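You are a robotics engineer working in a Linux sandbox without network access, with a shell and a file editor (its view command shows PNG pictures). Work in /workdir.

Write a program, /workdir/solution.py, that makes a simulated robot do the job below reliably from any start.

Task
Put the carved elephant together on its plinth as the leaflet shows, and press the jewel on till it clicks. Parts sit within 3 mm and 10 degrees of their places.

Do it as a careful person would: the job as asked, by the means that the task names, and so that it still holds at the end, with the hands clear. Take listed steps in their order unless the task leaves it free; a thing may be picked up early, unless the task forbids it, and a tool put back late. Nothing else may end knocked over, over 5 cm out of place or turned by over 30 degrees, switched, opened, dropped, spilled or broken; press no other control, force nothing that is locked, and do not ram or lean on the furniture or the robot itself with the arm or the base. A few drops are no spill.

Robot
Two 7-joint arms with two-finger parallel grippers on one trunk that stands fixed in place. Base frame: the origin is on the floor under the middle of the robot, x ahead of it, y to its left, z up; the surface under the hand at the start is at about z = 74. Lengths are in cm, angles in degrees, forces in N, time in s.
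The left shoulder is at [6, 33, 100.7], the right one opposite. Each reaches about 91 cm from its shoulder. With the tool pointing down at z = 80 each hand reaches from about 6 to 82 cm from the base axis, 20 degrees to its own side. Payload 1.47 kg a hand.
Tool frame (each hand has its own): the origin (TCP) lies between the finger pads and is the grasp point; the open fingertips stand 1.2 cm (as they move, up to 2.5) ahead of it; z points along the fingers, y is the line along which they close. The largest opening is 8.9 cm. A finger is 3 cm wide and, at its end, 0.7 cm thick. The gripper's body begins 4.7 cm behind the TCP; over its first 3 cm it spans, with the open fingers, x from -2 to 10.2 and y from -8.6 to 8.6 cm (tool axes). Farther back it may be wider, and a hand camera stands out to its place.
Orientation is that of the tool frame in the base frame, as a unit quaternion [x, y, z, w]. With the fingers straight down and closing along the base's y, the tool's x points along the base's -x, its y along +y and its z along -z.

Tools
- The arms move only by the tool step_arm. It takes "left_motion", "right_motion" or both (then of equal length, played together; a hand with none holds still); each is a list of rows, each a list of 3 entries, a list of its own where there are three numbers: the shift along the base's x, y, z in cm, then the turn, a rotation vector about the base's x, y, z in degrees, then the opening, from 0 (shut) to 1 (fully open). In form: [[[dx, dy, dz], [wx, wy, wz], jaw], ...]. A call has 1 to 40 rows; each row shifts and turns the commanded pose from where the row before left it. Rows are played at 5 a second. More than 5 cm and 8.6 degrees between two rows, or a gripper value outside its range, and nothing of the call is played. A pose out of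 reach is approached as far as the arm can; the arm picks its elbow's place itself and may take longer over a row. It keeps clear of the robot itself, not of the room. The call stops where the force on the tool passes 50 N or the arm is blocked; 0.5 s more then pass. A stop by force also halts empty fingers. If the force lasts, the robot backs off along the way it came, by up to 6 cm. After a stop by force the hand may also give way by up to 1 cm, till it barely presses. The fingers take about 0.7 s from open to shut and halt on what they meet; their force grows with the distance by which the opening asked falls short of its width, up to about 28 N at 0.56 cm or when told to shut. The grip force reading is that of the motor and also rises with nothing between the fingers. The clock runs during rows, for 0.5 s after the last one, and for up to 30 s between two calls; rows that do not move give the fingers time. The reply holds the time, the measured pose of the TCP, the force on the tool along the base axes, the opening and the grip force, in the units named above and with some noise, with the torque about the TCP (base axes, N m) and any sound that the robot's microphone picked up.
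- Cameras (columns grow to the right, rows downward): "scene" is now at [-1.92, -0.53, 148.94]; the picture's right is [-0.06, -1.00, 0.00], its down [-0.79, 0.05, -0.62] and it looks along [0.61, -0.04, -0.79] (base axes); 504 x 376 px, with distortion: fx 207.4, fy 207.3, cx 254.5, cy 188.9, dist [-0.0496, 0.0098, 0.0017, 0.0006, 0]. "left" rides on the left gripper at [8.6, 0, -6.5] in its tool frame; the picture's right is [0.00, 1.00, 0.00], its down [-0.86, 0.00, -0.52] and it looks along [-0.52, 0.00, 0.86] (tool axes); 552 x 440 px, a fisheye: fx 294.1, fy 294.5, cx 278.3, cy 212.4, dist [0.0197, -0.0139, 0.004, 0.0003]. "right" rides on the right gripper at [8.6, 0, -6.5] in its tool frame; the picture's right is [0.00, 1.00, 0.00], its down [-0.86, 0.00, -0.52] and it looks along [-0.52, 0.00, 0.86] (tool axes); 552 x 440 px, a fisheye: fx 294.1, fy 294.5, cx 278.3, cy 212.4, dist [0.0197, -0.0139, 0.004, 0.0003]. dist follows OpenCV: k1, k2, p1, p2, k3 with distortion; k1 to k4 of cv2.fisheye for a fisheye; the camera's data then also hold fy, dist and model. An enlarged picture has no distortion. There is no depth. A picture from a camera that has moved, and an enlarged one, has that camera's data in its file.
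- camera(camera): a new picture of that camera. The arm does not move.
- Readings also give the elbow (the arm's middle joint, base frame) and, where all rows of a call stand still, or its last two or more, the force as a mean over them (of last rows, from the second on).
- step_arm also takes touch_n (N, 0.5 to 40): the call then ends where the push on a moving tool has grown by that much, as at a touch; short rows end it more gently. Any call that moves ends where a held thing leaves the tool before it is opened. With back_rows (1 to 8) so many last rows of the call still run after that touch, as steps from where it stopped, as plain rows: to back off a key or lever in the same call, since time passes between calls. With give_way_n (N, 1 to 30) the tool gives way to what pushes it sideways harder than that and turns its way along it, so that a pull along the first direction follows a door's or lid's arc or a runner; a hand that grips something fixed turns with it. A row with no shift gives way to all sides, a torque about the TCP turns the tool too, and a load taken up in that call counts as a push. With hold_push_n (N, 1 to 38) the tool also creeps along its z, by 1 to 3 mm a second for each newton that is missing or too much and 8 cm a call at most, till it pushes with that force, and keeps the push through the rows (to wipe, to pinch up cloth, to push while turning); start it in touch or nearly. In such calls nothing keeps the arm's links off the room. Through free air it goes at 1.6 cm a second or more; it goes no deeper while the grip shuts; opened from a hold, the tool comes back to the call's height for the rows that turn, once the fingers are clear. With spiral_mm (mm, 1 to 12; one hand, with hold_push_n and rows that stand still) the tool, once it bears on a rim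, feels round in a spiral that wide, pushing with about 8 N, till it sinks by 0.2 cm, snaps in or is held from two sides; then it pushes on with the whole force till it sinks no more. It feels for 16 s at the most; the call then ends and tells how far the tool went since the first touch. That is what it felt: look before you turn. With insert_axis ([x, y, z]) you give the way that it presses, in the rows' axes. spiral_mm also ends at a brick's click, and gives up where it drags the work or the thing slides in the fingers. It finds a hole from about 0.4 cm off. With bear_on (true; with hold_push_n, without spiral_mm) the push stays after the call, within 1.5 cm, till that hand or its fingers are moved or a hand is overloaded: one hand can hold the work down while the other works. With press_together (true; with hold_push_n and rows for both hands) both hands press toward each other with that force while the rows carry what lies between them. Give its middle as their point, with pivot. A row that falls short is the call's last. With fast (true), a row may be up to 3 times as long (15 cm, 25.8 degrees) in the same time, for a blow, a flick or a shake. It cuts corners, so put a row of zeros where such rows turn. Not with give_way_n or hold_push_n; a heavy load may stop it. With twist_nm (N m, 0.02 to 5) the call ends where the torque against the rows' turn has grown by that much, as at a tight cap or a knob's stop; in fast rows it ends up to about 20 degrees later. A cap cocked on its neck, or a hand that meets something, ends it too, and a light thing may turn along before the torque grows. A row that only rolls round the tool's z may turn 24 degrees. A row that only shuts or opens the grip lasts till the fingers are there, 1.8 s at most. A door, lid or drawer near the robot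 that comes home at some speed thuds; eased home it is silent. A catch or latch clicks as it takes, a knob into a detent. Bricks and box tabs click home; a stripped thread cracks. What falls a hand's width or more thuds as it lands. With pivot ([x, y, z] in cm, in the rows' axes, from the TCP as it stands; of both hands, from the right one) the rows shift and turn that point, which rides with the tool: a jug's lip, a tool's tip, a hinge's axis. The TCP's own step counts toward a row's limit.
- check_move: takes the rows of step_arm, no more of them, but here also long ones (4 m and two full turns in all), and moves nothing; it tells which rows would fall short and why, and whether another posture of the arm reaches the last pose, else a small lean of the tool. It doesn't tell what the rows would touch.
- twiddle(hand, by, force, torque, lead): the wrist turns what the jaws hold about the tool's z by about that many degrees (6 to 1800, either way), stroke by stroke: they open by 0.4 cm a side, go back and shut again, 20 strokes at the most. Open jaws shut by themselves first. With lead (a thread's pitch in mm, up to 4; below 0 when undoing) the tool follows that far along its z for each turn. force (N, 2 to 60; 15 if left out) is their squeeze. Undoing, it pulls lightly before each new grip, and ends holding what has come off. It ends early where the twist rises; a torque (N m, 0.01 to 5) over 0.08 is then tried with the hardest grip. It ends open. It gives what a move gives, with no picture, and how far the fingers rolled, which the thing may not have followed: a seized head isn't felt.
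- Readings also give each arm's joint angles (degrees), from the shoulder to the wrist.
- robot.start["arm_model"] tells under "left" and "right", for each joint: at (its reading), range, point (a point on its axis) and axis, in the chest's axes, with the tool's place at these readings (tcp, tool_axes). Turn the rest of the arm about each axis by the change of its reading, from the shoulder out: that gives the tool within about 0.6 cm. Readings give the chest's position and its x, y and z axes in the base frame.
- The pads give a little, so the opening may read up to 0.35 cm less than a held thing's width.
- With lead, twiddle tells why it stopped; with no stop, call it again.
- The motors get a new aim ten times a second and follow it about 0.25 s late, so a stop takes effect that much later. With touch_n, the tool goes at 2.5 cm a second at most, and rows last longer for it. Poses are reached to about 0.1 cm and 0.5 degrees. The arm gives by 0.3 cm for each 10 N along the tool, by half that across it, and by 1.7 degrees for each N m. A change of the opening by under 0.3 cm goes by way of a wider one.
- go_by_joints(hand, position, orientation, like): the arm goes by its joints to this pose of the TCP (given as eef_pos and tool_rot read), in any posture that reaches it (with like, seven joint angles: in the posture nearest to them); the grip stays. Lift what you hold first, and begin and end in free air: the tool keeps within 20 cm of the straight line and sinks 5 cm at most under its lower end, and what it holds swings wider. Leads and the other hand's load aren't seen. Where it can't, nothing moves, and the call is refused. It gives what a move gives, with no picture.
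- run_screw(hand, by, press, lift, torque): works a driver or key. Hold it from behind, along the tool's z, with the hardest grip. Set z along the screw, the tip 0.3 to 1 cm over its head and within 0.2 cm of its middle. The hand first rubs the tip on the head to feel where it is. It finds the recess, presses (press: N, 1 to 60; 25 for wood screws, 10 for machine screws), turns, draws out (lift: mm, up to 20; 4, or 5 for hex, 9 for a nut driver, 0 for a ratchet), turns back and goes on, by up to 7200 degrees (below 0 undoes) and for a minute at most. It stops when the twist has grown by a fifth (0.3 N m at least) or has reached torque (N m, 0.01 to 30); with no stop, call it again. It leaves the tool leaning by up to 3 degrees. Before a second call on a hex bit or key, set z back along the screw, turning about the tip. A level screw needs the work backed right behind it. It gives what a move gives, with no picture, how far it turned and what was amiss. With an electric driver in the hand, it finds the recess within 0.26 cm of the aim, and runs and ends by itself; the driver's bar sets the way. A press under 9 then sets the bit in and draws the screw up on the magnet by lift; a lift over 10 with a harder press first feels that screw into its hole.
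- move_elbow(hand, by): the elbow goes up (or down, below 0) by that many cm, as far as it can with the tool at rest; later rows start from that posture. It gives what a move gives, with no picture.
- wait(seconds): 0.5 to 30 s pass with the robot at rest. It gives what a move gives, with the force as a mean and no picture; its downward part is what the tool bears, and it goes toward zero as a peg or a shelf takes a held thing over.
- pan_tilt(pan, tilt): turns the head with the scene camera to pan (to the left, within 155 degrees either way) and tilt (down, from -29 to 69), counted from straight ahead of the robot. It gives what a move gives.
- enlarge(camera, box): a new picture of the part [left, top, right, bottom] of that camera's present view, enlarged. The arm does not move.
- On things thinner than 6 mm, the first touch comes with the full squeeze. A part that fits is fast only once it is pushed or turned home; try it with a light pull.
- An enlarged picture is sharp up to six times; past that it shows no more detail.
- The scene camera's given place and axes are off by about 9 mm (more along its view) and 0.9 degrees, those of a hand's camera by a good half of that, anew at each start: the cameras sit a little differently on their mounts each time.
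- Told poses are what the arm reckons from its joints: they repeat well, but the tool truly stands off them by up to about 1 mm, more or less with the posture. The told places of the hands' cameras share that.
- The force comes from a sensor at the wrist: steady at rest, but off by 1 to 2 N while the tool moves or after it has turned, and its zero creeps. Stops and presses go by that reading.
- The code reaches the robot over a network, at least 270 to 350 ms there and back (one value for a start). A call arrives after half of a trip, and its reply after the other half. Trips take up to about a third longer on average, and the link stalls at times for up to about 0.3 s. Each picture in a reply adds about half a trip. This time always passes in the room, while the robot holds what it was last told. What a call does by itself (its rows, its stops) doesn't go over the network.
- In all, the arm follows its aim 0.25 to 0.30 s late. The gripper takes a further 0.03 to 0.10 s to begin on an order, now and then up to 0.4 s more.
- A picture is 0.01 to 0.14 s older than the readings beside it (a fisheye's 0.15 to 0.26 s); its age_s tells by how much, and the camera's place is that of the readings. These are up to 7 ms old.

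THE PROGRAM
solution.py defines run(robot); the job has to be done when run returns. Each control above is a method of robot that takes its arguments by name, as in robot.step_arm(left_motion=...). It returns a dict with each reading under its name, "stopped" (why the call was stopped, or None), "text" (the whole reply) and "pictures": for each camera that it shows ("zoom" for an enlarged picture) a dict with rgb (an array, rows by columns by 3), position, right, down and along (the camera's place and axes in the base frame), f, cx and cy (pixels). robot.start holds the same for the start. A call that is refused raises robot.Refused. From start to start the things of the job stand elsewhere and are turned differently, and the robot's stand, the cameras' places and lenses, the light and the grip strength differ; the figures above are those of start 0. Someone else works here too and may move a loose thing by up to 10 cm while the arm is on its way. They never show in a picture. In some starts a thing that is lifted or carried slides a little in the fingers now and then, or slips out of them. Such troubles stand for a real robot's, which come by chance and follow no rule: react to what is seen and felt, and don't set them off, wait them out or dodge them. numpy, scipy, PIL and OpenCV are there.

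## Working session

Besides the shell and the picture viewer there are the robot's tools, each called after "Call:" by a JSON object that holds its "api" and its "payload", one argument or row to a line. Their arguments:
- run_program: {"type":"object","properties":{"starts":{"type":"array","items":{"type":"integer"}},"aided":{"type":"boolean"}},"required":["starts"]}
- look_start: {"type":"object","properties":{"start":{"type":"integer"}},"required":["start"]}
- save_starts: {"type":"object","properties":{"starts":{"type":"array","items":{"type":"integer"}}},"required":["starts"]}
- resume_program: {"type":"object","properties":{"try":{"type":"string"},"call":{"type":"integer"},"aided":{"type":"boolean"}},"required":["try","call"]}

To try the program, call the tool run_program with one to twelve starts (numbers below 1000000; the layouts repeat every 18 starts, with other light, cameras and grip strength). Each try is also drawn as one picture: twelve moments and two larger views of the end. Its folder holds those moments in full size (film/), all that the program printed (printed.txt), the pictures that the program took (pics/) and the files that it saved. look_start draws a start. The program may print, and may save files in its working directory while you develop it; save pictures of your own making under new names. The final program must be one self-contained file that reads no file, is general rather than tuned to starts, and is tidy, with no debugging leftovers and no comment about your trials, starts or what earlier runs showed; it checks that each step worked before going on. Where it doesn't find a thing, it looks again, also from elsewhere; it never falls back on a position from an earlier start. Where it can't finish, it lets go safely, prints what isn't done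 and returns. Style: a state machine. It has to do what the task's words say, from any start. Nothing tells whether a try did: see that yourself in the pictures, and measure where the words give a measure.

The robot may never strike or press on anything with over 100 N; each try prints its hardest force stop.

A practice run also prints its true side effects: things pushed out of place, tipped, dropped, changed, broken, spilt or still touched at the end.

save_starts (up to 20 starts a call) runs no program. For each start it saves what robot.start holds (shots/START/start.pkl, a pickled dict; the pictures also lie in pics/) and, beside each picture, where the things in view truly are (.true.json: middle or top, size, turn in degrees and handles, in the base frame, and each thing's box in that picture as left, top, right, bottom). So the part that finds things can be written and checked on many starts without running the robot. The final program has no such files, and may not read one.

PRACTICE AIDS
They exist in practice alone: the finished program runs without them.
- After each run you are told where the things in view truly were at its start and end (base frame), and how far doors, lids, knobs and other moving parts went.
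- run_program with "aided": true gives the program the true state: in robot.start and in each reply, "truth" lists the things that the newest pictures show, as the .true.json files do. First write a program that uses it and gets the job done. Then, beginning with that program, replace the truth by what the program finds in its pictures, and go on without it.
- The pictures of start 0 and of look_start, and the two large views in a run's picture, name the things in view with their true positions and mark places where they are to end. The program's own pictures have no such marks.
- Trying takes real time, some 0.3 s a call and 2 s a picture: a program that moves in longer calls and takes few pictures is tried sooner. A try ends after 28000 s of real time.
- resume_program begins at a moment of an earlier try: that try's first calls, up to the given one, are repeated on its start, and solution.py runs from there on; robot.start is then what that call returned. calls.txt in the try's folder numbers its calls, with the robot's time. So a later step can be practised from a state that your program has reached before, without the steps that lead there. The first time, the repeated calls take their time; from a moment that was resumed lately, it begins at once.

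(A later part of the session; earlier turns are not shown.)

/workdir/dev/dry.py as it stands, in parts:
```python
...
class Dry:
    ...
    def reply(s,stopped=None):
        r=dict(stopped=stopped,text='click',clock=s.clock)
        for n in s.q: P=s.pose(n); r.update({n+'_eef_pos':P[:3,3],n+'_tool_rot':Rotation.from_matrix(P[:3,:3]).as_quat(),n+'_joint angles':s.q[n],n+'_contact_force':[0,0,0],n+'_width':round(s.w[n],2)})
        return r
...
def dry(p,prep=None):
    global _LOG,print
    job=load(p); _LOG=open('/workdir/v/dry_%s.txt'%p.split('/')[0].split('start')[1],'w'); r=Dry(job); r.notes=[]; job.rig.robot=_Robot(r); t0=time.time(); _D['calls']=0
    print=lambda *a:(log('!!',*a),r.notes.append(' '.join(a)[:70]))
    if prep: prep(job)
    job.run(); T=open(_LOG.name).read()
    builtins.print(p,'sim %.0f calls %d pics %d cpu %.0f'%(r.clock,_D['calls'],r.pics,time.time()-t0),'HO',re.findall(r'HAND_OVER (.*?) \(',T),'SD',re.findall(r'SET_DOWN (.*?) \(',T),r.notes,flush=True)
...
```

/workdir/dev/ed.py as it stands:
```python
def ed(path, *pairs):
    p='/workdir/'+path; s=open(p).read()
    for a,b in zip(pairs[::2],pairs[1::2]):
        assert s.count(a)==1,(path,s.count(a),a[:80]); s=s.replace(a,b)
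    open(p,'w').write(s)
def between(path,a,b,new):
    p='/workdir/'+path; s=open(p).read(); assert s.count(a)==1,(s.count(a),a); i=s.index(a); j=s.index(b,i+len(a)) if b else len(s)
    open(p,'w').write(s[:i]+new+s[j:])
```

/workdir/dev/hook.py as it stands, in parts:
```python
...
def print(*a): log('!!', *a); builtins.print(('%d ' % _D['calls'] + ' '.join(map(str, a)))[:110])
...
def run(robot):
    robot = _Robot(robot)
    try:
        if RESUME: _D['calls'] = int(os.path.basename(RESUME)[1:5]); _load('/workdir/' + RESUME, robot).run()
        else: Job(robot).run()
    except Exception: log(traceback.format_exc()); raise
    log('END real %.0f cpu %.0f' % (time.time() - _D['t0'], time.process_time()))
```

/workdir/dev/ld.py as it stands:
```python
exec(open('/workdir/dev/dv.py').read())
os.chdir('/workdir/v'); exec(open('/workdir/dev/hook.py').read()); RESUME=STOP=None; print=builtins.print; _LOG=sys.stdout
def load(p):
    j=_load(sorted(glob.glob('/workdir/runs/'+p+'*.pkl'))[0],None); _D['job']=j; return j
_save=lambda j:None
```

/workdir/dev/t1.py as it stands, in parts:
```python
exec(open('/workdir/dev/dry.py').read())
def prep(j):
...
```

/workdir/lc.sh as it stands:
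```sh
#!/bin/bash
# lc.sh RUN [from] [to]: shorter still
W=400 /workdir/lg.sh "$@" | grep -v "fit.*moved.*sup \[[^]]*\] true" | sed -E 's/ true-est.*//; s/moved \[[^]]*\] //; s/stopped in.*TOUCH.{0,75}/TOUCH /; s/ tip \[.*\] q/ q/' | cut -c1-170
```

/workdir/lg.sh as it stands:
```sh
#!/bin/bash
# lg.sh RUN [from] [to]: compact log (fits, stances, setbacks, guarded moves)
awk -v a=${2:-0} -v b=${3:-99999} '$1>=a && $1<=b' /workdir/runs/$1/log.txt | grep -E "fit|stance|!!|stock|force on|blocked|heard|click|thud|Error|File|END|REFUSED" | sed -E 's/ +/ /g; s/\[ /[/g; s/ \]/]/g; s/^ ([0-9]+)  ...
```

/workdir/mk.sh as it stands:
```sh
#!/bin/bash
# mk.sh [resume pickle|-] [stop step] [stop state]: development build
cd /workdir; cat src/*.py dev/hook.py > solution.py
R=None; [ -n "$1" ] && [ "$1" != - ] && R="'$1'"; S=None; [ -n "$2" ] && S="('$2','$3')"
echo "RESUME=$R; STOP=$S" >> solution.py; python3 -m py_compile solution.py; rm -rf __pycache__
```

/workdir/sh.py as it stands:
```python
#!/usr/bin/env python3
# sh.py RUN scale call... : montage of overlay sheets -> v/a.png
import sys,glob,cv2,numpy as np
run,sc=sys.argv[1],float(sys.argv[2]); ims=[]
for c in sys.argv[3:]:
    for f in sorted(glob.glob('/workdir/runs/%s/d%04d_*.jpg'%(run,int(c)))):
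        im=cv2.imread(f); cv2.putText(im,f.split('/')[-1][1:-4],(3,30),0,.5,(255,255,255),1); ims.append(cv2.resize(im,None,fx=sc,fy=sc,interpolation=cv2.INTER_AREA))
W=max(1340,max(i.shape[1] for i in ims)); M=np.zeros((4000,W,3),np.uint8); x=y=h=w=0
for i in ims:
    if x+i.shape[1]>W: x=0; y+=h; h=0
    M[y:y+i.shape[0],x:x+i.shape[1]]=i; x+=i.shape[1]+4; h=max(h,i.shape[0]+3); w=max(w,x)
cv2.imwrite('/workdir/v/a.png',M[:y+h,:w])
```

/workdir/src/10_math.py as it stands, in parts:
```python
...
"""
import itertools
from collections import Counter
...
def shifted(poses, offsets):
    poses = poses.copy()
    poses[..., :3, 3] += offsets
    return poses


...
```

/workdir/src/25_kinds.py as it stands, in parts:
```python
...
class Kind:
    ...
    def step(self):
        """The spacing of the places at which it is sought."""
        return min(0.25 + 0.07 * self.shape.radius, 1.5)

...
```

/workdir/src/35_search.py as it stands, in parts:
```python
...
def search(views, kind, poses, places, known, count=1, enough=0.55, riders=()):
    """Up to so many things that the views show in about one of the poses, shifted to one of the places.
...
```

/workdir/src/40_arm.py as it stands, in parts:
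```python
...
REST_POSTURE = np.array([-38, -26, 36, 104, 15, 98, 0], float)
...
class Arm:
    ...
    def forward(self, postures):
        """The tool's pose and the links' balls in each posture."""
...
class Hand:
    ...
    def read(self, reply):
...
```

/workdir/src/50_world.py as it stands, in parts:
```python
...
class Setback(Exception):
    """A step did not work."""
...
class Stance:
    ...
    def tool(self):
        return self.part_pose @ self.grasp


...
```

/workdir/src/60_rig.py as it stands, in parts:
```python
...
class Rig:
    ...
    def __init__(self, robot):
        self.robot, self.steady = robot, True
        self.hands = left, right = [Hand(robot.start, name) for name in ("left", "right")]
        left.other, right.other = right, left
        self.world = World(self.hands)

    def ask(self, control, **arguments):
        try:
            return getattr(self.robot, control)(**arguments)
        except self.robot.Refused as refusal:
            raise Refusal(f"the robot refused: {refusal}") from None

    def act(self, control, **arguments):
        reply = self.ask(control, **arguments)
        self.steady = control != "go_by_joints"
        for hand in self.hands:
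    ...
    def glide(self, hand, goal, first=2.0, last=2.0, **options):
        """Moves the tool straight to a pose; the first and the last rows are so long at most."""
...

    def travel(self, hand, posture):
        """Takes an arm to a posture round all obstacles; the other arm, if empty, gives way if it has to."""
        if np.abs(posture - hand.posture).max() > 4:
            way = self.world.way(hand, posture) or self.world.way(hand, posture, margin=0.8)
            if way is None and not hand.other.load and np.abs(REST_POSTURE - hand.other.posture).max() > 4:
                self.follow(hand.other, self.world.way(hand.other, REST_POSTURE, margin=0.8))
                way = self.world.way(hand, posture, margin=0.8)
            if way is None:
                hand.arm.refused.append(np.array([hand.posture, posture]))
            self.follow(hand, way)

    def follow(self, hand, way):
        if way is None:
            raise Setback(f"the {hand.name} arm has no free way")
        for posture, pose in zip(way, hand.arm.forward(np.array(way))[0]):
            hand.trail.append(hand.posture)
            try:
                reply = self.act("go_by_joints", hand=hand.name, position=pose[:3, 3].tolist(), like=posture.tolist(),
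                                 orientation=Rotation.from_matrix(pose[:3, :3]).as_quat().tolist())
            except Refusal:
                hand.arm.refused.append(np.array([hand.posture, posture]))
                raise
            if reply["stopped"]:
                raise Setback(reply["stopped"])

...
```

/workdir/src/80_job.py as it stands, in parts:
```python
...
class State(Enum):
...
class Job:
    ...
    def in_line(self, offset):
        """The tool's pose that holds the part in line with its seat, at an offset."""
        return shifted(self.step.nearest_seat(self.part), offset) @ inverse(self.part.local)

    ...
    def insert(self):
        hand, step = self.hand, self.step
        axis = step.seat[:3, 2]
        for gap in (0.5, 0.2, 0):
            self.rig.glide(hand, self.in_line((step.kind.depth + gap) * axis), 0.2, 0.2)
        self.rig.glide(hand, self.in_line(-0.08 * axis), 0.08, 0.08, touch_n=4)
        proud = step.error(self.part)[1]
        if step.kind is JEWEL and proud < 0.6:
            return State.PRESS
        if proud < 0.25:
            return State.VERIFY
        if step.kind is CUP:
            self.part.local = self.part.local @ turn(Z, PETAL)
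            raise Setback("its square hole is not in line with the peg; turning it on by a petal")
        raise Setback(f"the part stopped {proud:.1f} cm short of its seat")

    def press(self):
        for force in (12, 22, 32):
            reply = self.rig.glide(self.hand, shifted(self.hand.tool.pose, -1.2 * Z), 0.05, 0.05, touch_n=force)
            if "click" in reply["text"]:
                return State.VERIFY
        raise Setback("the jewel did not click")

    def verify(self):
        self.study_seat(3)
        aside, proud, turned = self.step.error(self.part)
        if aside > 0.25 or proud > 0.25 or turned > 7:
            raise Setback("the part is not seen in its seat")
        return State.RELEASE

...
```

```bash
cd /workdir; awk '($1>=785 && $1<=793)||($1>=737&&$1<=740)||($1>=657&&$1<=666)' runs/017_start8/log.txt | grep -E "step|fit" | sed -E 's/ +/ /g; s/ q \[[^]]*\]//' | cut -c1-260;  ./lg.sh 017_start8 | grep -E "^(695|736|749) fit" | sed -E 's/moved.*err/err/'; grep -h "heard" runs/01[3-7]*/log.txt | sed -E 's/.*heard/heard/' | sort | uniq -c; export OMP_NUM_THREADS=1; cat > /tmp/a.py <<'E'
exec(open('/workdir/dev/ld.py').read())
j=load('017_start8/s0853_GIVE'); w=j.world; L,R=j.rig.hands
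for h in (L,R):
  for a,b in h.arm.refused:
    P=np.linspace(a,b,9); T,B=h.arm.forward(P); print(h.name,a,b); print(T[::2,:3,3].T, T[-1,:3,2])
E
python3 /tmp/a.py
```

```text
 658 1189.2 fit tail ['l', 'r'] moved [-0.01 -0. -0.01 0.18 -0.3 0.07] doubt 0.069 sup [0.95 0.98] true-est [ 0.09 -0.04 0.03] yaw -55.0/-55 tilt 63
 659 1191.9 step l [37.05 -8.98 90.75] F [0.1, -0.8, 0.3] w 1.75 rows 2 
 660 1195.8 step l [ 33.83 -11.05 88.79] F [0.0, 0.1, -0.1] w 1.75 rows 15 {'touch_n': 3.5} 
 661 1197.8 step l [ 33.83 -11.04 88.78] F [-0.1, -0.2, 0.0] w 0.77 rows 2 
 662 1199.5 step r [ 36.44 -14.83 90.85] F [0.0, -1.0, -2.2] w 2.83 rows 3 
 663 1202.0 step r [ 34.88 -18.61 96.6 ] F [0.2, -0.9, -1.8] w 2.8 rows 8 
 665 1202.0 fit tail ['l', 's'] moved [ 0.02 -0.02 -0.06 0.05 0.66 -0.08] doubt 0.050 sup [0.9 0.89] true-est [ 0.07 -0.08 0.05] yaw -54.0/-55 tilt 63
 737 1323.9 step l [51.14 0.26 91.56] F [0.1, -0.3, 0.2] w 4.17 rows 3 
 738 1325.2 step l [51.15 0.27 91.39] F [0.0, -0.1, -0.3] w 4.17 rows 2 
 739 1326.5 step l [51.11 0.17 91.01] F [0.1, 0.0, -0.2] w 4.17 rows 2 
 740 1330.0 step l [51.08 0.25 90.15] F [-0.1, -0.4, 1.9] w 4.17 rows 13 {'touch_n': 4} 
 785 1393.2 step r [51.27 0.38 93.76] F [0.0, 0.0, 0.1] w 2.24 rows 3 
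 786 1394.5 step r [51.24 0.45 93.47] F [-0.1, 0.0, 0.1] w 2.24 rows 2 
 787 1395.8 step r [51.21 0.46 93.26] F [-0.3, 0.0, 0.1] w 2.24 rows 2 
 788 1399.3 step r [51.2 0.36 92.36] F [0.1, 1.1, 2.5] w 2.24 rows 13 {'touch_n': 4} heard: snap
 789 1404.1 step r [51.26 0.34 92.32] F [0.5, -0.5, 1.7] w 2.24 rows 25 {'touch_n': 12} stopped in row 19 (right hand): the force on the tool changed by as much as was asked; the commanded pose now lies on the row's line, as far along as 
 790 1410.0 step r [51.33 0.44 92.2 ] F [-1.3, -1.2, 15.3] w 2.24 rows 25 {'touch_n': 22} 
 791 1415.9 step r [51.45 0.58 91.89] F [-3.8, -3.8, 28.3] w 2.24 rows 25 {'touch_n': 32} 
695 fit tail [l,s] err [.03 .09 6.88] true-est [0. -0. .18] yaw 109.0/110 tilt 7
736 fit cup [s,l,r,r,r] err [.07 1.9 .62] true-est [.05 -.02 .08] yaw 109.0/-71 tilt 1
749 fit cup [l,s] err [.08 -.07 3.21] true-est [-.01 -.01 .2] yaw 110.0/-70 tilt 0
      1 heard: snap
right [ 39.3  -6.2  -0.7 131.  -16.   38.  -41.4] [  2.55   2.66  14.28 154.85 -16.33 -11.18  -2.56]
[[ 46.16  48.21  49.43  49.8   49.41]
 [ -4.2   -6.77  -9.74 -12.92 -16.13]
 [ 96.15  92.48  89.24  86.58  84.62]] [ 0.51  0.22 -0.83]
right [ 27.   18.5  16.7 137.1 -33.8  81.2 -65.8] [-49.77 -64.86  57.31 172.72  52.89  64.52 114.  ]
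[[ 30.25  25.78  24.2   25.83  28.3 ]
 [-25.6  -25.45 -25.28 -27.87 -36.13]
 [ 79.75  83.8   85.35  84.54  83.55]] [ 0.04 -0.07 -1.  ]
right [ -24.3  -22.5    7.8  161.1   14.7   48.5 -141.1] [ 24.01  18.15  -3.21  97.12  59.8   89.71 138.  ]
[[ 32.42  39.59  44.65  46.73  45.12]
 [-38.49 -29.97 -19.26  -7.27   4.85]
 [ 83.81  88.26  93.25  98.72 104.42]] [-0.5   0.72 -0.47]
```

```bash
cd /workdir; export OMP_NUM_THREADS=1 OPENBLAS_NUM_THREADS=1; cat > /tmp/e.py <<'E'
exec(open('/workdir/dev/ed.py').read())
ed('src/60_rig.py',"self.robot, self.steady = robot, True","self.robot, self.steady, self.clicked = robot, True, False",
'''            return getattr(self.robot, control)(**arguments)
''','''            reply = getattr(self.robot, control)(**arguments)
''',''' from None

''',''' from None
        self.clicked |= bool(re.search("heard.*(snap|click)", reply["text"]))
        return reply

''')
between('src/60_rig.py','    def travel(','    def follow(','''    def travel(self, hand, posture):
        """Takes an arm to a posture round all obstacles; if the robot refuses one way, by another."""
        if np.abs(posture - hand.posture).max() > 4:
            try:
                self.follow(hand, self.find_way(hand, posture))
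            except Refusal:
                self.follow(hand, self.find_way(hand, posture))

    def find_way(self, hand, posture):
        """A roomy way, or else a narrow one.  The other arm, if empty, gives way if it has to."""
        way = self.world.way(hand, posture) or self.world.way(hand, posture, margin=0.8)
        if way is None and not hand.other.load:
            self.follow(hand.other, self.world.way(hand.other, REST_POSTURE, margin=0.8) or [])
            way = self.world.way(hand, posture, margin=0.8)
        if way is None:
            hand.arm.refused.append(np.array([hand.posture, posture]))
            raise Setback(f"the {hand.name} arm has no free way")
        return way

''')
ed('src/60_rig.py','''        if way is None:
            raise Setback(f"the {hand.name} arm has no free way")
        for posture, pose in zip(way, hand.arm.forward(np.array(way))[0]):
''','''        for posture in way:
            pose = hand.arm.forward(posture[None])[0][0]
''')
between('src/80_job.py','        for gap in (0.5, 0.2, 0):','        self.rig.glide(hand, self.in_line(-0.08','''        self.rig.clicked = False
        self.rig.glide(hand, self.in_line((step.kind.depth + 0.25) * axis), 0.2, 0.2)
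''')
between('src/80_job.py','    def press(self):','    def verify(self):','''    def press(self):
        for force in (8, 15, 22, 30):
            if not self.rig.clicked:
                self.rig.glide(self.hand, shifted(self.hand.tool.pose, -0.04 * force * Z), 0.04, 0.04, touch_n=force)
                self.rig.glide(self.hand, self.in_line(0.03 * Z), 0.1, 0.1)
        if not self.rig.clicked:
            raise Setback("the jewel did not click")
        return State.RELEASE

''')
ed('dev/dry.py',"text='click'","text='heard: snap'")
E
python3 /tmp/e.py; ./mk.sh
```

```text
(no output)
```

Call:
{"api": "run_program", "payload": {
  "starts": [0,1,2,3,4,5],
  "aided": true
}}

```text
start 0: the program crashed; ended at 4 s after 1 calls; force stops 0; side effects: none; picture: runs/018_start0/film.png
truly, at the start (base frame, cm): oval plinth middle [60.6, -2.1, 74.9], turned -1.0 degrees; elephant leg middle [55.6, 11.7, 77.2], turned 141.0 degrees; elephant leg middle [59.4, 16.5, 77.2], turned 169.0 degrees; elephant leg middle [62.8, -14.4, 77.2], turned -49.0 degrees; elephant leg middle [60.7, 11.0, 77.2], turned -166.0 degrees; elephant body middle [48.9, 24.2, 77.9], turned 111.0 degrees; elephant head middle [68.2, -27.1, 77.0], turned -102.0 degrees; elephant ear middle [57.4, -25.4, 78.1], turned 79.0 degrees; elephant ear middle [56.2, -31.9, 78.1], turned 79.0 degrees; elephant tail middle [64.2, -9.3, 74.5], turned -76.0 degrees; wooden tusk middle [75.4, -42.6, 75.7], turned -115.0 degrees; wooden tusk middle [80.0, -44.8, 75.7], turned -115.0 degrees; saddle middle [43.0, -18.4, 76.2], turned 26.0 degrees; lotus cup middle [52.6, -13.0, 75.5], turned 96.0 degrees; flame jewel middle [45.7, 3.3, 75.7], turned -39.0 degrees; ear holder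 middle [56.1, -31.9, 76.6], turned -101.0 degrees
truly, at the end (base frame, cm): oval plinth middle [60.6, -2.1, 74.9], turned -1.0 degrees; elephant leg middle [55.6, 11.7, 77.2], turned 141.0 degrees; elephant leg middle [59.4, 16.5, 77.2], turned 169.0 degrees; elephant leg middle [62.8, -14.4, 77.2], turned -49.0 degrees; elephant leg middle [60.7, 11.0, 77.2], turned -166.0 degrees; elephant body middle [48.9, 24.2, 77.9], turned 111.0 degrees; elephant head middle [68.2, -27.1, 77.0], turned -102.0 degrees; elephant ear middle [57.4, -25.4, 78.1], turned 79.0 degrees; elephant ear middle [56.2, -31.9, 78.1], turned 79.0 degrees; elephant tail middle [64.2, -9.3, 74.5], turned -76.0 degrees; wooden tusk middle [75.4, -42.6, 75.7], turned -115.0 degrees; wooden tusk middle [80.0, -44.8, 75.7], turned -115.0 degrees; saddle middle [43.0, -18.4, 76.2], turned 26.0 degrees; lotus cup middle [52.6, -13.0, 75.5], turned 96.0 degrees; flame jewel middle [45.7, 3.3, 75.7], turned -39.0 degrees; ear holder middle [56.1, -31.9, 76.6], turned -101.0 degrees
Traceback (most recent call last):
  File "solution.py", line 2422, in run
    else: Job(robot).run()
          ~~~~~~~~~~~~~~^^
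  File "solution.py", line 1933, in run
    self.state = getattr(self, self.state.name.lower())()
                 ~~~~~~~~~~~~~~~~~~~~~~~~~~~~~~~~~~~~~~^^
  File "solution.py", line 2411, in g
    r = f(job)
  File "solution.py", line 2052, in survey
    self.rig.follow(hand, [REST_POSTURE])
    ~~~~~~~~~~~~~~~^^^^^^^^^^^^^^^^^^^^^^
  File "solution.py", line 1494, in follow
    reply = self.act("go_by_joints", hand=hand.name, position=pose[:3, 3].tolist(), like=posture.tolist(),
  File "solution.py", line 1429, in act
    reply = self.ask(control, **arguments)
  File "solution.py", line 1425, in ask
    self.clicked |= bool(re.search("heard.*(snap|click)", reply["text"]))
                         ^^
NameError: name 're' is not defined. Did you forget to import 're'?

start 1: the program crashed; ended at 4 s after 1 calls; force stops 0; side effects: none; picture: runs/018_start1/film.png
truly, at the start (base frame, cm): oval plinth middle [65.5, -5.4, 74.9], turned 179.0 degrees; elephant leg middle [57.3, 17.0, 77.2], turned -148.0 degrees; elephant leg middle [60.5, 11.0, 77.2], turned 15.0 degrees; elephant leg middle [79.2, 27.2, 77.2], turned -46.0 degrees; elephant leg middle [41.8, -8.5, 77.2], turned 78.0 degrees; elephant body middle [51.9, 30.5, 77.9], turned 93.0 degrees; elephant head middle [67.8, -18.0, 77.0], turned -82.0 degrees; elephant ear middle [49.7, -19.6, 78.1], turned 122.0 degrees; elephant ear middle [53.3, -25.2, 78.1], turned 122.0 degrees; elephant tail middle [85.7, -39.0, 74.5], turned 45.0 degrees; wooden tusk middle [65.9, -41.4, 75.7], turned -102.0 degrees; wooden tusk middle [70.8, -42.4, 75.7], turned -102.0 degrees; saddle middle [42.8, -0.5, 76.2], turned -119.0 degrees; lotus cup middle [49.2, 11.4, 75.5], turned 28.0 degrees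; flame jewel middle [51.5, -4.1, 75.7], turned -93.0 degrees; ear holder middle [53.2, -25.2, 76.6], turned -58.0 degrees
truly, at the end (base frame, cm): oval plinth middle [65.5, -5.4, 74.9], turned 179.0 degrees; elephant leg middle [57.3, 17.0, 77.2], turned -148.0 degrees; elephant leg middle [60.5, 11.0, 77.2], turned 15.0 degrees; elephant leg middle [79.2, 27.2, 77.2], turned -46.0 degrees; elephant leg middle [41.8, -8.5, 77.2], turned 78.0 degrees; elephant body middle [51.9, 30.5, 77.9], turned 93.0 degrees; elephant head middle [67.8, -18.0, 77.0], turned -82.0 degrees; elephant ear middle [49.7, -19.6, 78.1], turned 122.0 degrees; elephant ear middle [53.3, -25.2, 78.1], turned 122.0 degrees; elephant tail middle [85.7, -39.0, 74.5], turned 45.0 degrees; wooden tusk middle [65.9, -41.4, 75.7], turned -102.0 degrees; wooden tusk middle [70.8, -42.4, 75.7], turned -102.0 degrees; saddle middle [42.8, -0.5, 76.2], turned -119.0 degrees; lotus cup middle [49.2, 11.4, 75.5], turned 28.0 degrees; flame jewel middle [51.5, -4.1, 75.7], turned -93.0 degrees; ear holder middle [53.2, -25.2, 76.6], turned -58.0 degrees
Traceback (most recent call last):
  File "solution.py", line 2422, in run
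    else: Job(robot).run()
          ~~~~~~~~~~~~~~^^
  File "solution.py", line 1933, in run
    self.state = getattr(self, self.state.name.lower())()
                 ~~~~~~~~~~~~~~~~~~~~~~~~~~~~~~~~~~~~~~^^
  File "solution.py", line 2411, in g
    r = f(job)
  File "solution.py", line 2052, in survey
    self.rig.follow(hand, [REST_POSTURE])
    ~~~~~~~~~~~~~~~^^^^^^^^^^^^^^^^^^^^^^
  File "solution.py", line 1494, in follow
    reply = self.act("go_by_joints", hand=hand.name, position=pose[:3, 3].tolist(), like=posture.tolist(),
  File "solution.py", line 1429, in act
    reply = self.ask(control, **arguments)
  File "solution.py", line 1425, in ask
    self.clicked |= bool(re.search("heard.*(snap|click)", reply["text"]))
                         ^^
NameError: name 're' is not defined. Did you forget to import 're'?

start 2: the program crashed; ended at 4 s after 1 calls; force stops 0; side effects: none; picture: runs/018_start2/film.png
truly, at the start (base frame, cm): oval plinth middle [54.4, -8.0, 74.9], turned -176.0 degrees; elephant leg middle [51.4, 24.8, 77.2], turned -9.0 degrees; elephant leg middle [72.1, 11.0, 77.2], turned 140.0 degrees; elephant leg middle [40.0, 13.2, 77.2], turned 0.0 degrees; elephant leg middle [42.3, 3.9, 77.2], turned -92.0 degrees; elephant body middle [51.4, 11.0, 77.9], turned 92.0 degrees; elephant head middle [61.1, -28.8, 77.0], turned -78.0 degrees; elephant ear middle [43.5, -28.0, 78.1], turned 97.0 degrees; elephant ear middle [44.3, -34.6, 78.1], turned 97.0 degrees; elephant tail middle [37.4, -46.8, 74.5], turned 178.0 degrees; wooden tusk middle [57.1, -49.2, 75.7], turned -81.0 degrees; wooden tusk middle [62.0, -48.4, 75.7], turned -81.0 degrees; saddle middle [38.6, -7.6, 76.2], turned 5.0 degrees; lotus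 cup middle [33.8, -18.2, 75.5], turned -40.0 degrees; flame jewel middle [34.1, -31.9, 75.7], turned 178.0 degrees; ear holder middle [44.2, -34.6, 76.6], turned -83.0 degrees
truly, at the end (base frame, cm): oval plinth middle [54.4, -8.0, 74.9], turned -176.0 degrees; elephant leg middle [51.4, 24.8, 77.2], turned -9.0 degrees; elephant leg middle [72.1, 11.0, 77.2], turned 140.0 degrees; elephant leg middle [40.0, 13.2, 77.2], turned 0.0 degrees; elephant leg middle [42.3, 3.9, 77.2], turned -92.0 degrees; elephant body middle [51.4, 11.0, 77.9], turned 92.0 degrees; elephant head middle [61.1, -28.8, 77.0], turned -78.0 degrees; elephant ear middle [43.5, -28.0, 78.1], turned 97.0 degrees; elephant ear middle [44.3, -34.6, 78.1], turned 97.0 degrees; elephant tail middle [37.4, -46.8, 74.5], turned 178.0 degrees; wooden tusk middle [57.1, -49.2, 75.7], turned -81.0 degrees; wooden tusk middle [62.0, -48.4, 75.7], turned -81.0 degrees; saddle middle [38.6, -7.6, 76.2], turned 5.0 degrees; lotus cup middle [33.8, -18.2, 75.5], turned -40.0 degrees; flame jewel middle [34.1, -31.9, 75.7], turned 178.0 degrees; ear holder middle [44.2, -34.6, 76.6], turned -83.0 degrees
Traceback (most recent call last):
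  File "solution.py", line 2422, in run
    else: Job(robot).run()
          ~~~~~~~~~~~~~~^^
  File "solution.py", line 1933, in run
    self.state = getattr(self, self.state.name.lower())()
                 ~~~~~~~~~~~~~~~~~~~~~~~~~~~~~~~~~~~~~~^^
  File "solution.py", line 2411, in g
    r = f(job)
  File "solution.py", line 2052, in survey
    self.rig.follow(hand, [REST_POSTURE])
    ~~~~~~~~~~~~~~~^^^^^^^^^^^^^^^^^^^^^^
  File "solution.py", line 1494, in follow
    reply = self.act("go_by_joints", hand=hand.name, position=pose[:3, 3].tolist(), like=posture.tolist(),
  File "solution.py", line 1429, in act
    reply = self.ask(control, **arguments)
  File "solution.py", line 1425, in ask
    self.clicked |= bool(re.search("heard.*(snap|click)", reply["text"]))
                         ^^
NameError: name 're' is not defined. Did you forget to import 're'?

start 3: the program crashed; ended at 4 s after 1 calls; force stops 0; side effects: none; picture: runs/018_start3/film.png
truly, at the start (base frame, cm): oval plinth middle [66.9, -4.1, 74.9], turned 61.0 degrees; elephant leg middle [82.0, 28.9, 77.2], turned 116.0 degrees; elephant leg middle [52.8, 7.2, 77.2], turned -172.0 degrees; elephant leg middle [84.5, 34.1, 77.2], turned 136.0 degrees; elephant leg middle [42.3, -4.8, 77.2], turned 158.0 degrees; elephant body middle [46.5, 18.9, 77.9], turned -14.0 degrees; elephant head middle [66.4, -26.0, 77.0], turned -129.0 degrees; elephant ear middle [44.8, -23.7, 78.1], turned 112.0 degrees; elephant ear middle [47.2, -29.8, 78.1], turned 112.0 degrees; elephant tail middle [59.7, -46.6, 74.5], turned 69.0 degrees; wooden tusk middle [76.0, -34.9, 75.7], turned -105.0 degrees; wooden tusk middle [80.8, -36.2, 75.7], turned -105.0 degrees; saddle middle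 [60.4, 23.0, 76.2], turned 145.0 degrees; lotus cup middle [61.3, 10.9, 75.5], turned 143.0 degrees; flame jewel middle [50.6, -10.1, 75.7], turned 94.0 degrees; ear holder middle [47.2, -29.8, 76.6], turned -68.0 degrees
truly, at the end (base frame, cm): oval plinth middle [66.9, -4.1, 74.9], turned 61.0 degrees; elephant leg middle [82.0, 28.9, 77.2], turned 116.0 degrees; elephant leg middle [52.8, 7.2, 77.2], turned -172.0 degrees; elephant leg middle [84.5, 34.1, 77.2], turned 136.0 degrees; elephant leg middle [42.3, -4.8, 77.2], turned 158.0 degrees; elephant body middle [46.5, 18.9, 77.9], turned -14.0 degrees; elephant head middle [66.4, -26.0, 77.0], turned -129.0 degrees; elephant ear middle [44.8, -23.7, 78.1], turned 112.0 degrees; elephant ear middle [47.2, -29.8, 78.1], turned 112.0 degrees; elephant tail middle [59.7, -46.6, 74.5], turned 69.0 degrees; wooden tusk middle [76.0, -34.9, 75.7], turned -105.0 degrees; wooden tusk middle [80.8, -36.2, 75.7], turned -105.0 degrees; saddle middle [60.4, 23.0, 76.2], turned 145.0 degrees; lotus cup middle [61.3, 10.9, 75.5], turned 143.0 degrees; flame jewel middle [50.6, -10.1, 75.7], turned 94.0 degrees; ear holder middle [47.2, -29.8, 76.6], turned -68.0 degrees
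Traceback (most recent call last):
  File "solution.py", line 2422, in run
    else: Job(robot).run()
          ~~~~~~~~~~~~~~^^
  File "solution.py", line 1933, in run
    self.state = getattr(self, self.state.name.lower())()
                 ~~~~~~~~~~~~~~~~~~~~~~~~~~~~~~~~~~~~~~^^
  File "solution.py", line 2411, in g
    r = f(job)
  File "solution.py", line 2052, in survey
    self.rig.follow(hand, [REST_POSTURE])
    ~~~~~~~~~~~~~~~^^^^^^^^^^^^^^^^^^^^^^
  File "solution.py", line 1494, in follow
    reply = self.act("go_by_joints", hand=hand.name, position=pose[:3, 3].tolist(), like=posture.tolist(),
  File "solution.py", line 1429, in act
    reply = self.ask(control, **arguments)
  File "solution.py", line 1425, in ask
    self.clicked |= bool(re.search("heard.*(snap|click)", reply["text"]))
                         ^^
NameError: name 're' is not defined. Did you forget to import 're'?

start 4: the program crashed; ended at 4 s after 1 calls; force stops 0; side effects: none; picture: runs/018_start4/film.png
truly, at the start (base frame, cm): oval plinth middle [62.8, -5.8, 74.9], turned -81.0 degrees; elephant leg middle [80.4, 36.0, 77.2], turned 68.0 degrees; elephant leg middle [46.9, 18.1, 77.2], turned -100.0 degrees; elephant leg middle [47.4, 23.2, 77.2], turned 44.0 degrees; elephant leg middle [65.9, 10.8, 77.2], turned 100.0 degrees; elephant body middle [62.3, 23.6, 78.0], turned -105.0 degrees; elephant head middle [74.0, -22.5, 77.0], turned -104.0 degrees; elephant ear middle [60.2, -27.6, 78.1], turned 94.0 degrees; elephant ear middle [60.7, -34.1, 78.1], turned 94.0 degrees; elephant tail middle [68.9, -11.0, 75.1], turned 179.0 degrees; wooden tusk middle [83.0, -33.5, 75.7], turned -64.0 degrees; wooden tusk middle [87.5, -31.3, 75.7],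 turned -64.0 degrees; saddle middle [50.1, -1.9, 76.2], turned 55.0 degrees; lotus cup middle [49.7, -17.5, 75.5], turned -54.0 degrees; flame jewel middle [52.2, -23.7, 75.7], turned 28.0 degrees; ear holder middle [60.7, -34.2, 76.6], turned -86.0 degrees
truly, at the end (base frame, cm): oval plinth middle [62.8, -5.8, 74.9], turned -81.0 degrees; elephant leg middle [80.4, 36.0, 77.2], turned 68.0 degrees; elephant leg middle [46.9, 18.1, 77.2], turned -100.0 degrees; elephant leg middle [47.4, 23.2, 77.2], turned 44.0 degrees; elephant leg middle [65.9, 10.8, 77.2], turned 100.0 degrees; elephant body middle [62.3, 23.6, 78.0], turned -105.0 degrees; elephant head middle [74.0, -22.5, 77.0], turned -104.0 degrees; elephant ear middle [60.2, -27.6, 78.1], turned 94.0 degrees; elephant ear middle [60.7, -34.1, 78.1], turned 94.0 degrees; elephant tail middle [68.9, -11.0, 75.1], turned 179.0 degrees; wooden tusk middle [83.0, -33.5, 75.7], turned -64.0 degrees; wooden tusk middle [87.5, -31.3, 75.7], turned -64.0 degrees; saddle middle [50.1, -1.9, 76.2], turned 55.0 degrees; lotus cup middle [49.7, -17.5, 75.5], turned -54.0 degrees; flame jewel middle [52.2, -23.7, 75.7], turned 28.0 degrees; ear holder middle [60.7, -34.2, 76.6], turned -86.0 degrees
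Traceback (most recent call last):
  File "solution.py", line 2422, in run
    else: Job(robot).run()
          ~~~~~~~~~~~~~~^^
  File "solution.py", line 1933, in run
    self.state = getattr(self, self.state.name.lower())()
                 ~~~~~~~~~~~~~~~~~~~~~~~~~~~~~~~~~~~~~~^^
  File "solution.py", line 2411, in g
    r = f(job)
  File "solution.py", line 2052, in survey
    self.rig.follow(hand, [REST_POSTURE])
    ~~~~~~~~~~~~~~~^^^^^^^^^^^^^^^^^^^^^^
  File "solution.py", line 1494, in follow
    reply = self.act("go_by_joints", hand=hand.name, position=pose[:3, 3].tolist(), like=posture.tolist(),
  File "solution.py", line 1429, in act
    reply = self.ask(control, **arguments)
  File "solution.py", line 1425, in ask
    self.clicked |= bool(re.search("heard.*(snap|click)", reply["text"]))
                         ^^
NameError: name 're' is not defined. Did you forget to import 're'?

start 5: the program crashed; ended at 4 s after 1 calls; force stops 0; side effects: none; picture: runs/018_start5/film.png
truly, at the start (base frame, cm): oval plinth middle [69.3, -18.6, 74.9], turned 21.0 degrees; elephant leg middle [61.7, -5.5, 77.2], turned -121.0 degrees; elephant leg middle [61.3, 9.1, 77.2], turned -151.0 degrees; elephant leg middle [68.8, -3.7, 77.2], turned 40.0 degrees; elephant leg middle [87.5, 14.7, 77.2], turned 39.0 degrees; elephant body middle [52.3, -3.6, 77.9], turned -85.0 degrees; elephant head middle [74.5, -35.9, 77.0], turned -112.0 degrees; elephant ear middle [61.3, -35.7, 78.1], turned 94.0 degrees; elephant ear middle [61.7, -42.3, 78.1], turned 94.0 degrees; elephant tail middle [62.7, -27.1, 74.5], turned 137.0 degrees; wooden tusk middle [76.2, -47.0, 75.7], turned -99.0 degrees; wooden tusk middle [81.2, -47.7, 75.7], turned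 -99.0 degrees; saddle middle [61.1, 19.0, 76.2], turned -92.0 degrees; lotus cup middle [47.4, -37.2, 75.5], turned -120.0 degrees; flame jewel middle [69.5, -51.4, 75.7], turned 50.0 degrees; ear holder middle [61.6, -42.3, 76.6], turned -86.0 degrees
truly, at the end (base frame, cm): oval plinth middle [69.3, -18.6, 74.9], turned 21.0 degrees; elephant leg middle [61.7, -5.5, 77.2], turned -121.0 degrees; elephant leg middle [61.3, 9.1, 77.2], turned -151.0 degrees; elephant leg middle [68.8, -3.7, 77.2], turned 40.0 degrees; elephant leg middle [87.5, 14.7, 77.2], turned 39.0 degrees; elephant body middle [52.3, -3.6, 77.9], turned -85.0 degrees; elephant head middle [74.5, -35.9, 77.0], turned -112.0 degrees; elephant ear middle [61.3, -35.7, 78.1], turned 94.0 degrees; elephant ear middle [61.7, -42.3, 78.1], turned 94.0 degrees; elephant tail middle [62.7, -27.1, 74.5], turned 137.0 degrees; wooden tusk middle [76.2, -47.0, 75.7], turned -99.0 degrees; wooden tusk middle [81.2, -47.7, 75.7], turned -99.0 degrees; saddle middle [61.1, 19.0, 76.2], turned -92.0 degrees; lotus cup middle [47.4, -37.2, 75.5], turned -120.0 degrees; flame jewel middle [69.5, -51.4, 75.7], turned 50.0 degrees; ear holder middle [61.6, -42.3, 76.6], turned -86.0 degrees
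Traceback (most recent call last):
  File "solution.py", line 2422, in run
    else: Job(robot).run()
          ~~~~~~~~~~~~~~^^
  File "solution.py", line 1933, in run
    self.state = getattr(self, self.state.name.lower())()
                 ~~~~~~~~~~~~~~~~~~~~~~~~~~~~~~~~~~~~~~^^
  File "solution.py", line 2411, in g
    r = f(job)
  File "solution.py", line 2052, in survey
    self.rig.follow(hand, [REST_POSTURE])
    ~~~~~~~~~~~~~~~^^^^^^^^^^^^^^^^^^^^^^
  File "solution.py", line 1494, in follow
    reply = self.act("go_by_joints", hand=hand.name, position=pose[:3, 3].tolist(), like=posture.tolist(),
  File "solution.py", line 1429, in act
    reply = self.ask(control, **arguments)
  File "solution.py", line 1425, in ask
    self.clicked |= bool(re.search("heard.*(snap|click)", reply["text"]))
                         ^^
NameError: name 're' is not defined. Did you forget to import 're'?
```

```bash
cd /workdir; sed -i 's/^import itertools$/import itertools\nimport re/' src/10_math.py; cat > dev/lint.py <<'E'
import glob,ast,builtins,dis,types
src=''.join(open(f).read() for f in sorted(glob.glob('/workdir/src/*.py'))); G={'__name__':'__main__'}; code=compile(src,'s','exec'); exec(code,G)
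def walk(c):
    yield c
    for k in c.co_consts:
        if isinstance(k,types.CodeType): yield from walk(k)
used={i.argval for c in walk(code) for i in dis.get_instructions(c) if i.opname=='LOAD_GLOBAL'}
bad=[n for n in used if n not in G and not hasattr(builtins,n)]
if bad: print('UNDEFINED',bad)
T=ast.parse(src); names={n.id for n in ast.walk(T) if isinstance(n,ast.Name) and isinstance(n.ctx,ast.Load)}|{n.attr for n in ast.walk(T) if isinstance(n,ast.Attribute) and isinstance(n.ctx,ast.Load)}
un=[n for n in list(G)+[n.name for n in ast.walk(T) if isinstance(n,ast.FunctionDef)] if n not in names and not n.startswith('__') and n.upper() not in G['State'].__members__]
if un: print('unused',un)
E
echo 'python3 dev/lint.py' >> mk.sh; sed -i 's/except Exception: log(traceback.format_exc()); raise/except Exception as e: log(traceback.format_exc()); print("CRASH", repr(e))/' dev/hook.py; sed -i "s/^def print(\*a): log('!!', \*a); builtins.print(.*/def print(*a):\n    log('!!', *a)\n    if a[0].startswith(('Not', 'The', 'CRASH')): builtins.print(' '.join(map(str, a))[:90])/" dev/hook.py; ./mk.sh; grep -n -A3 "^def print" dev/hook.py
```

```text
unused ['about', 'about', 'settled']
9:def print(*a):
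10-    log('!!', *a)
11-    if a[0].startswith(('Not', 'The', 'CRASH')): builtins.print(' '.join(map(str, a))[:90])
12-class _Robot:
```

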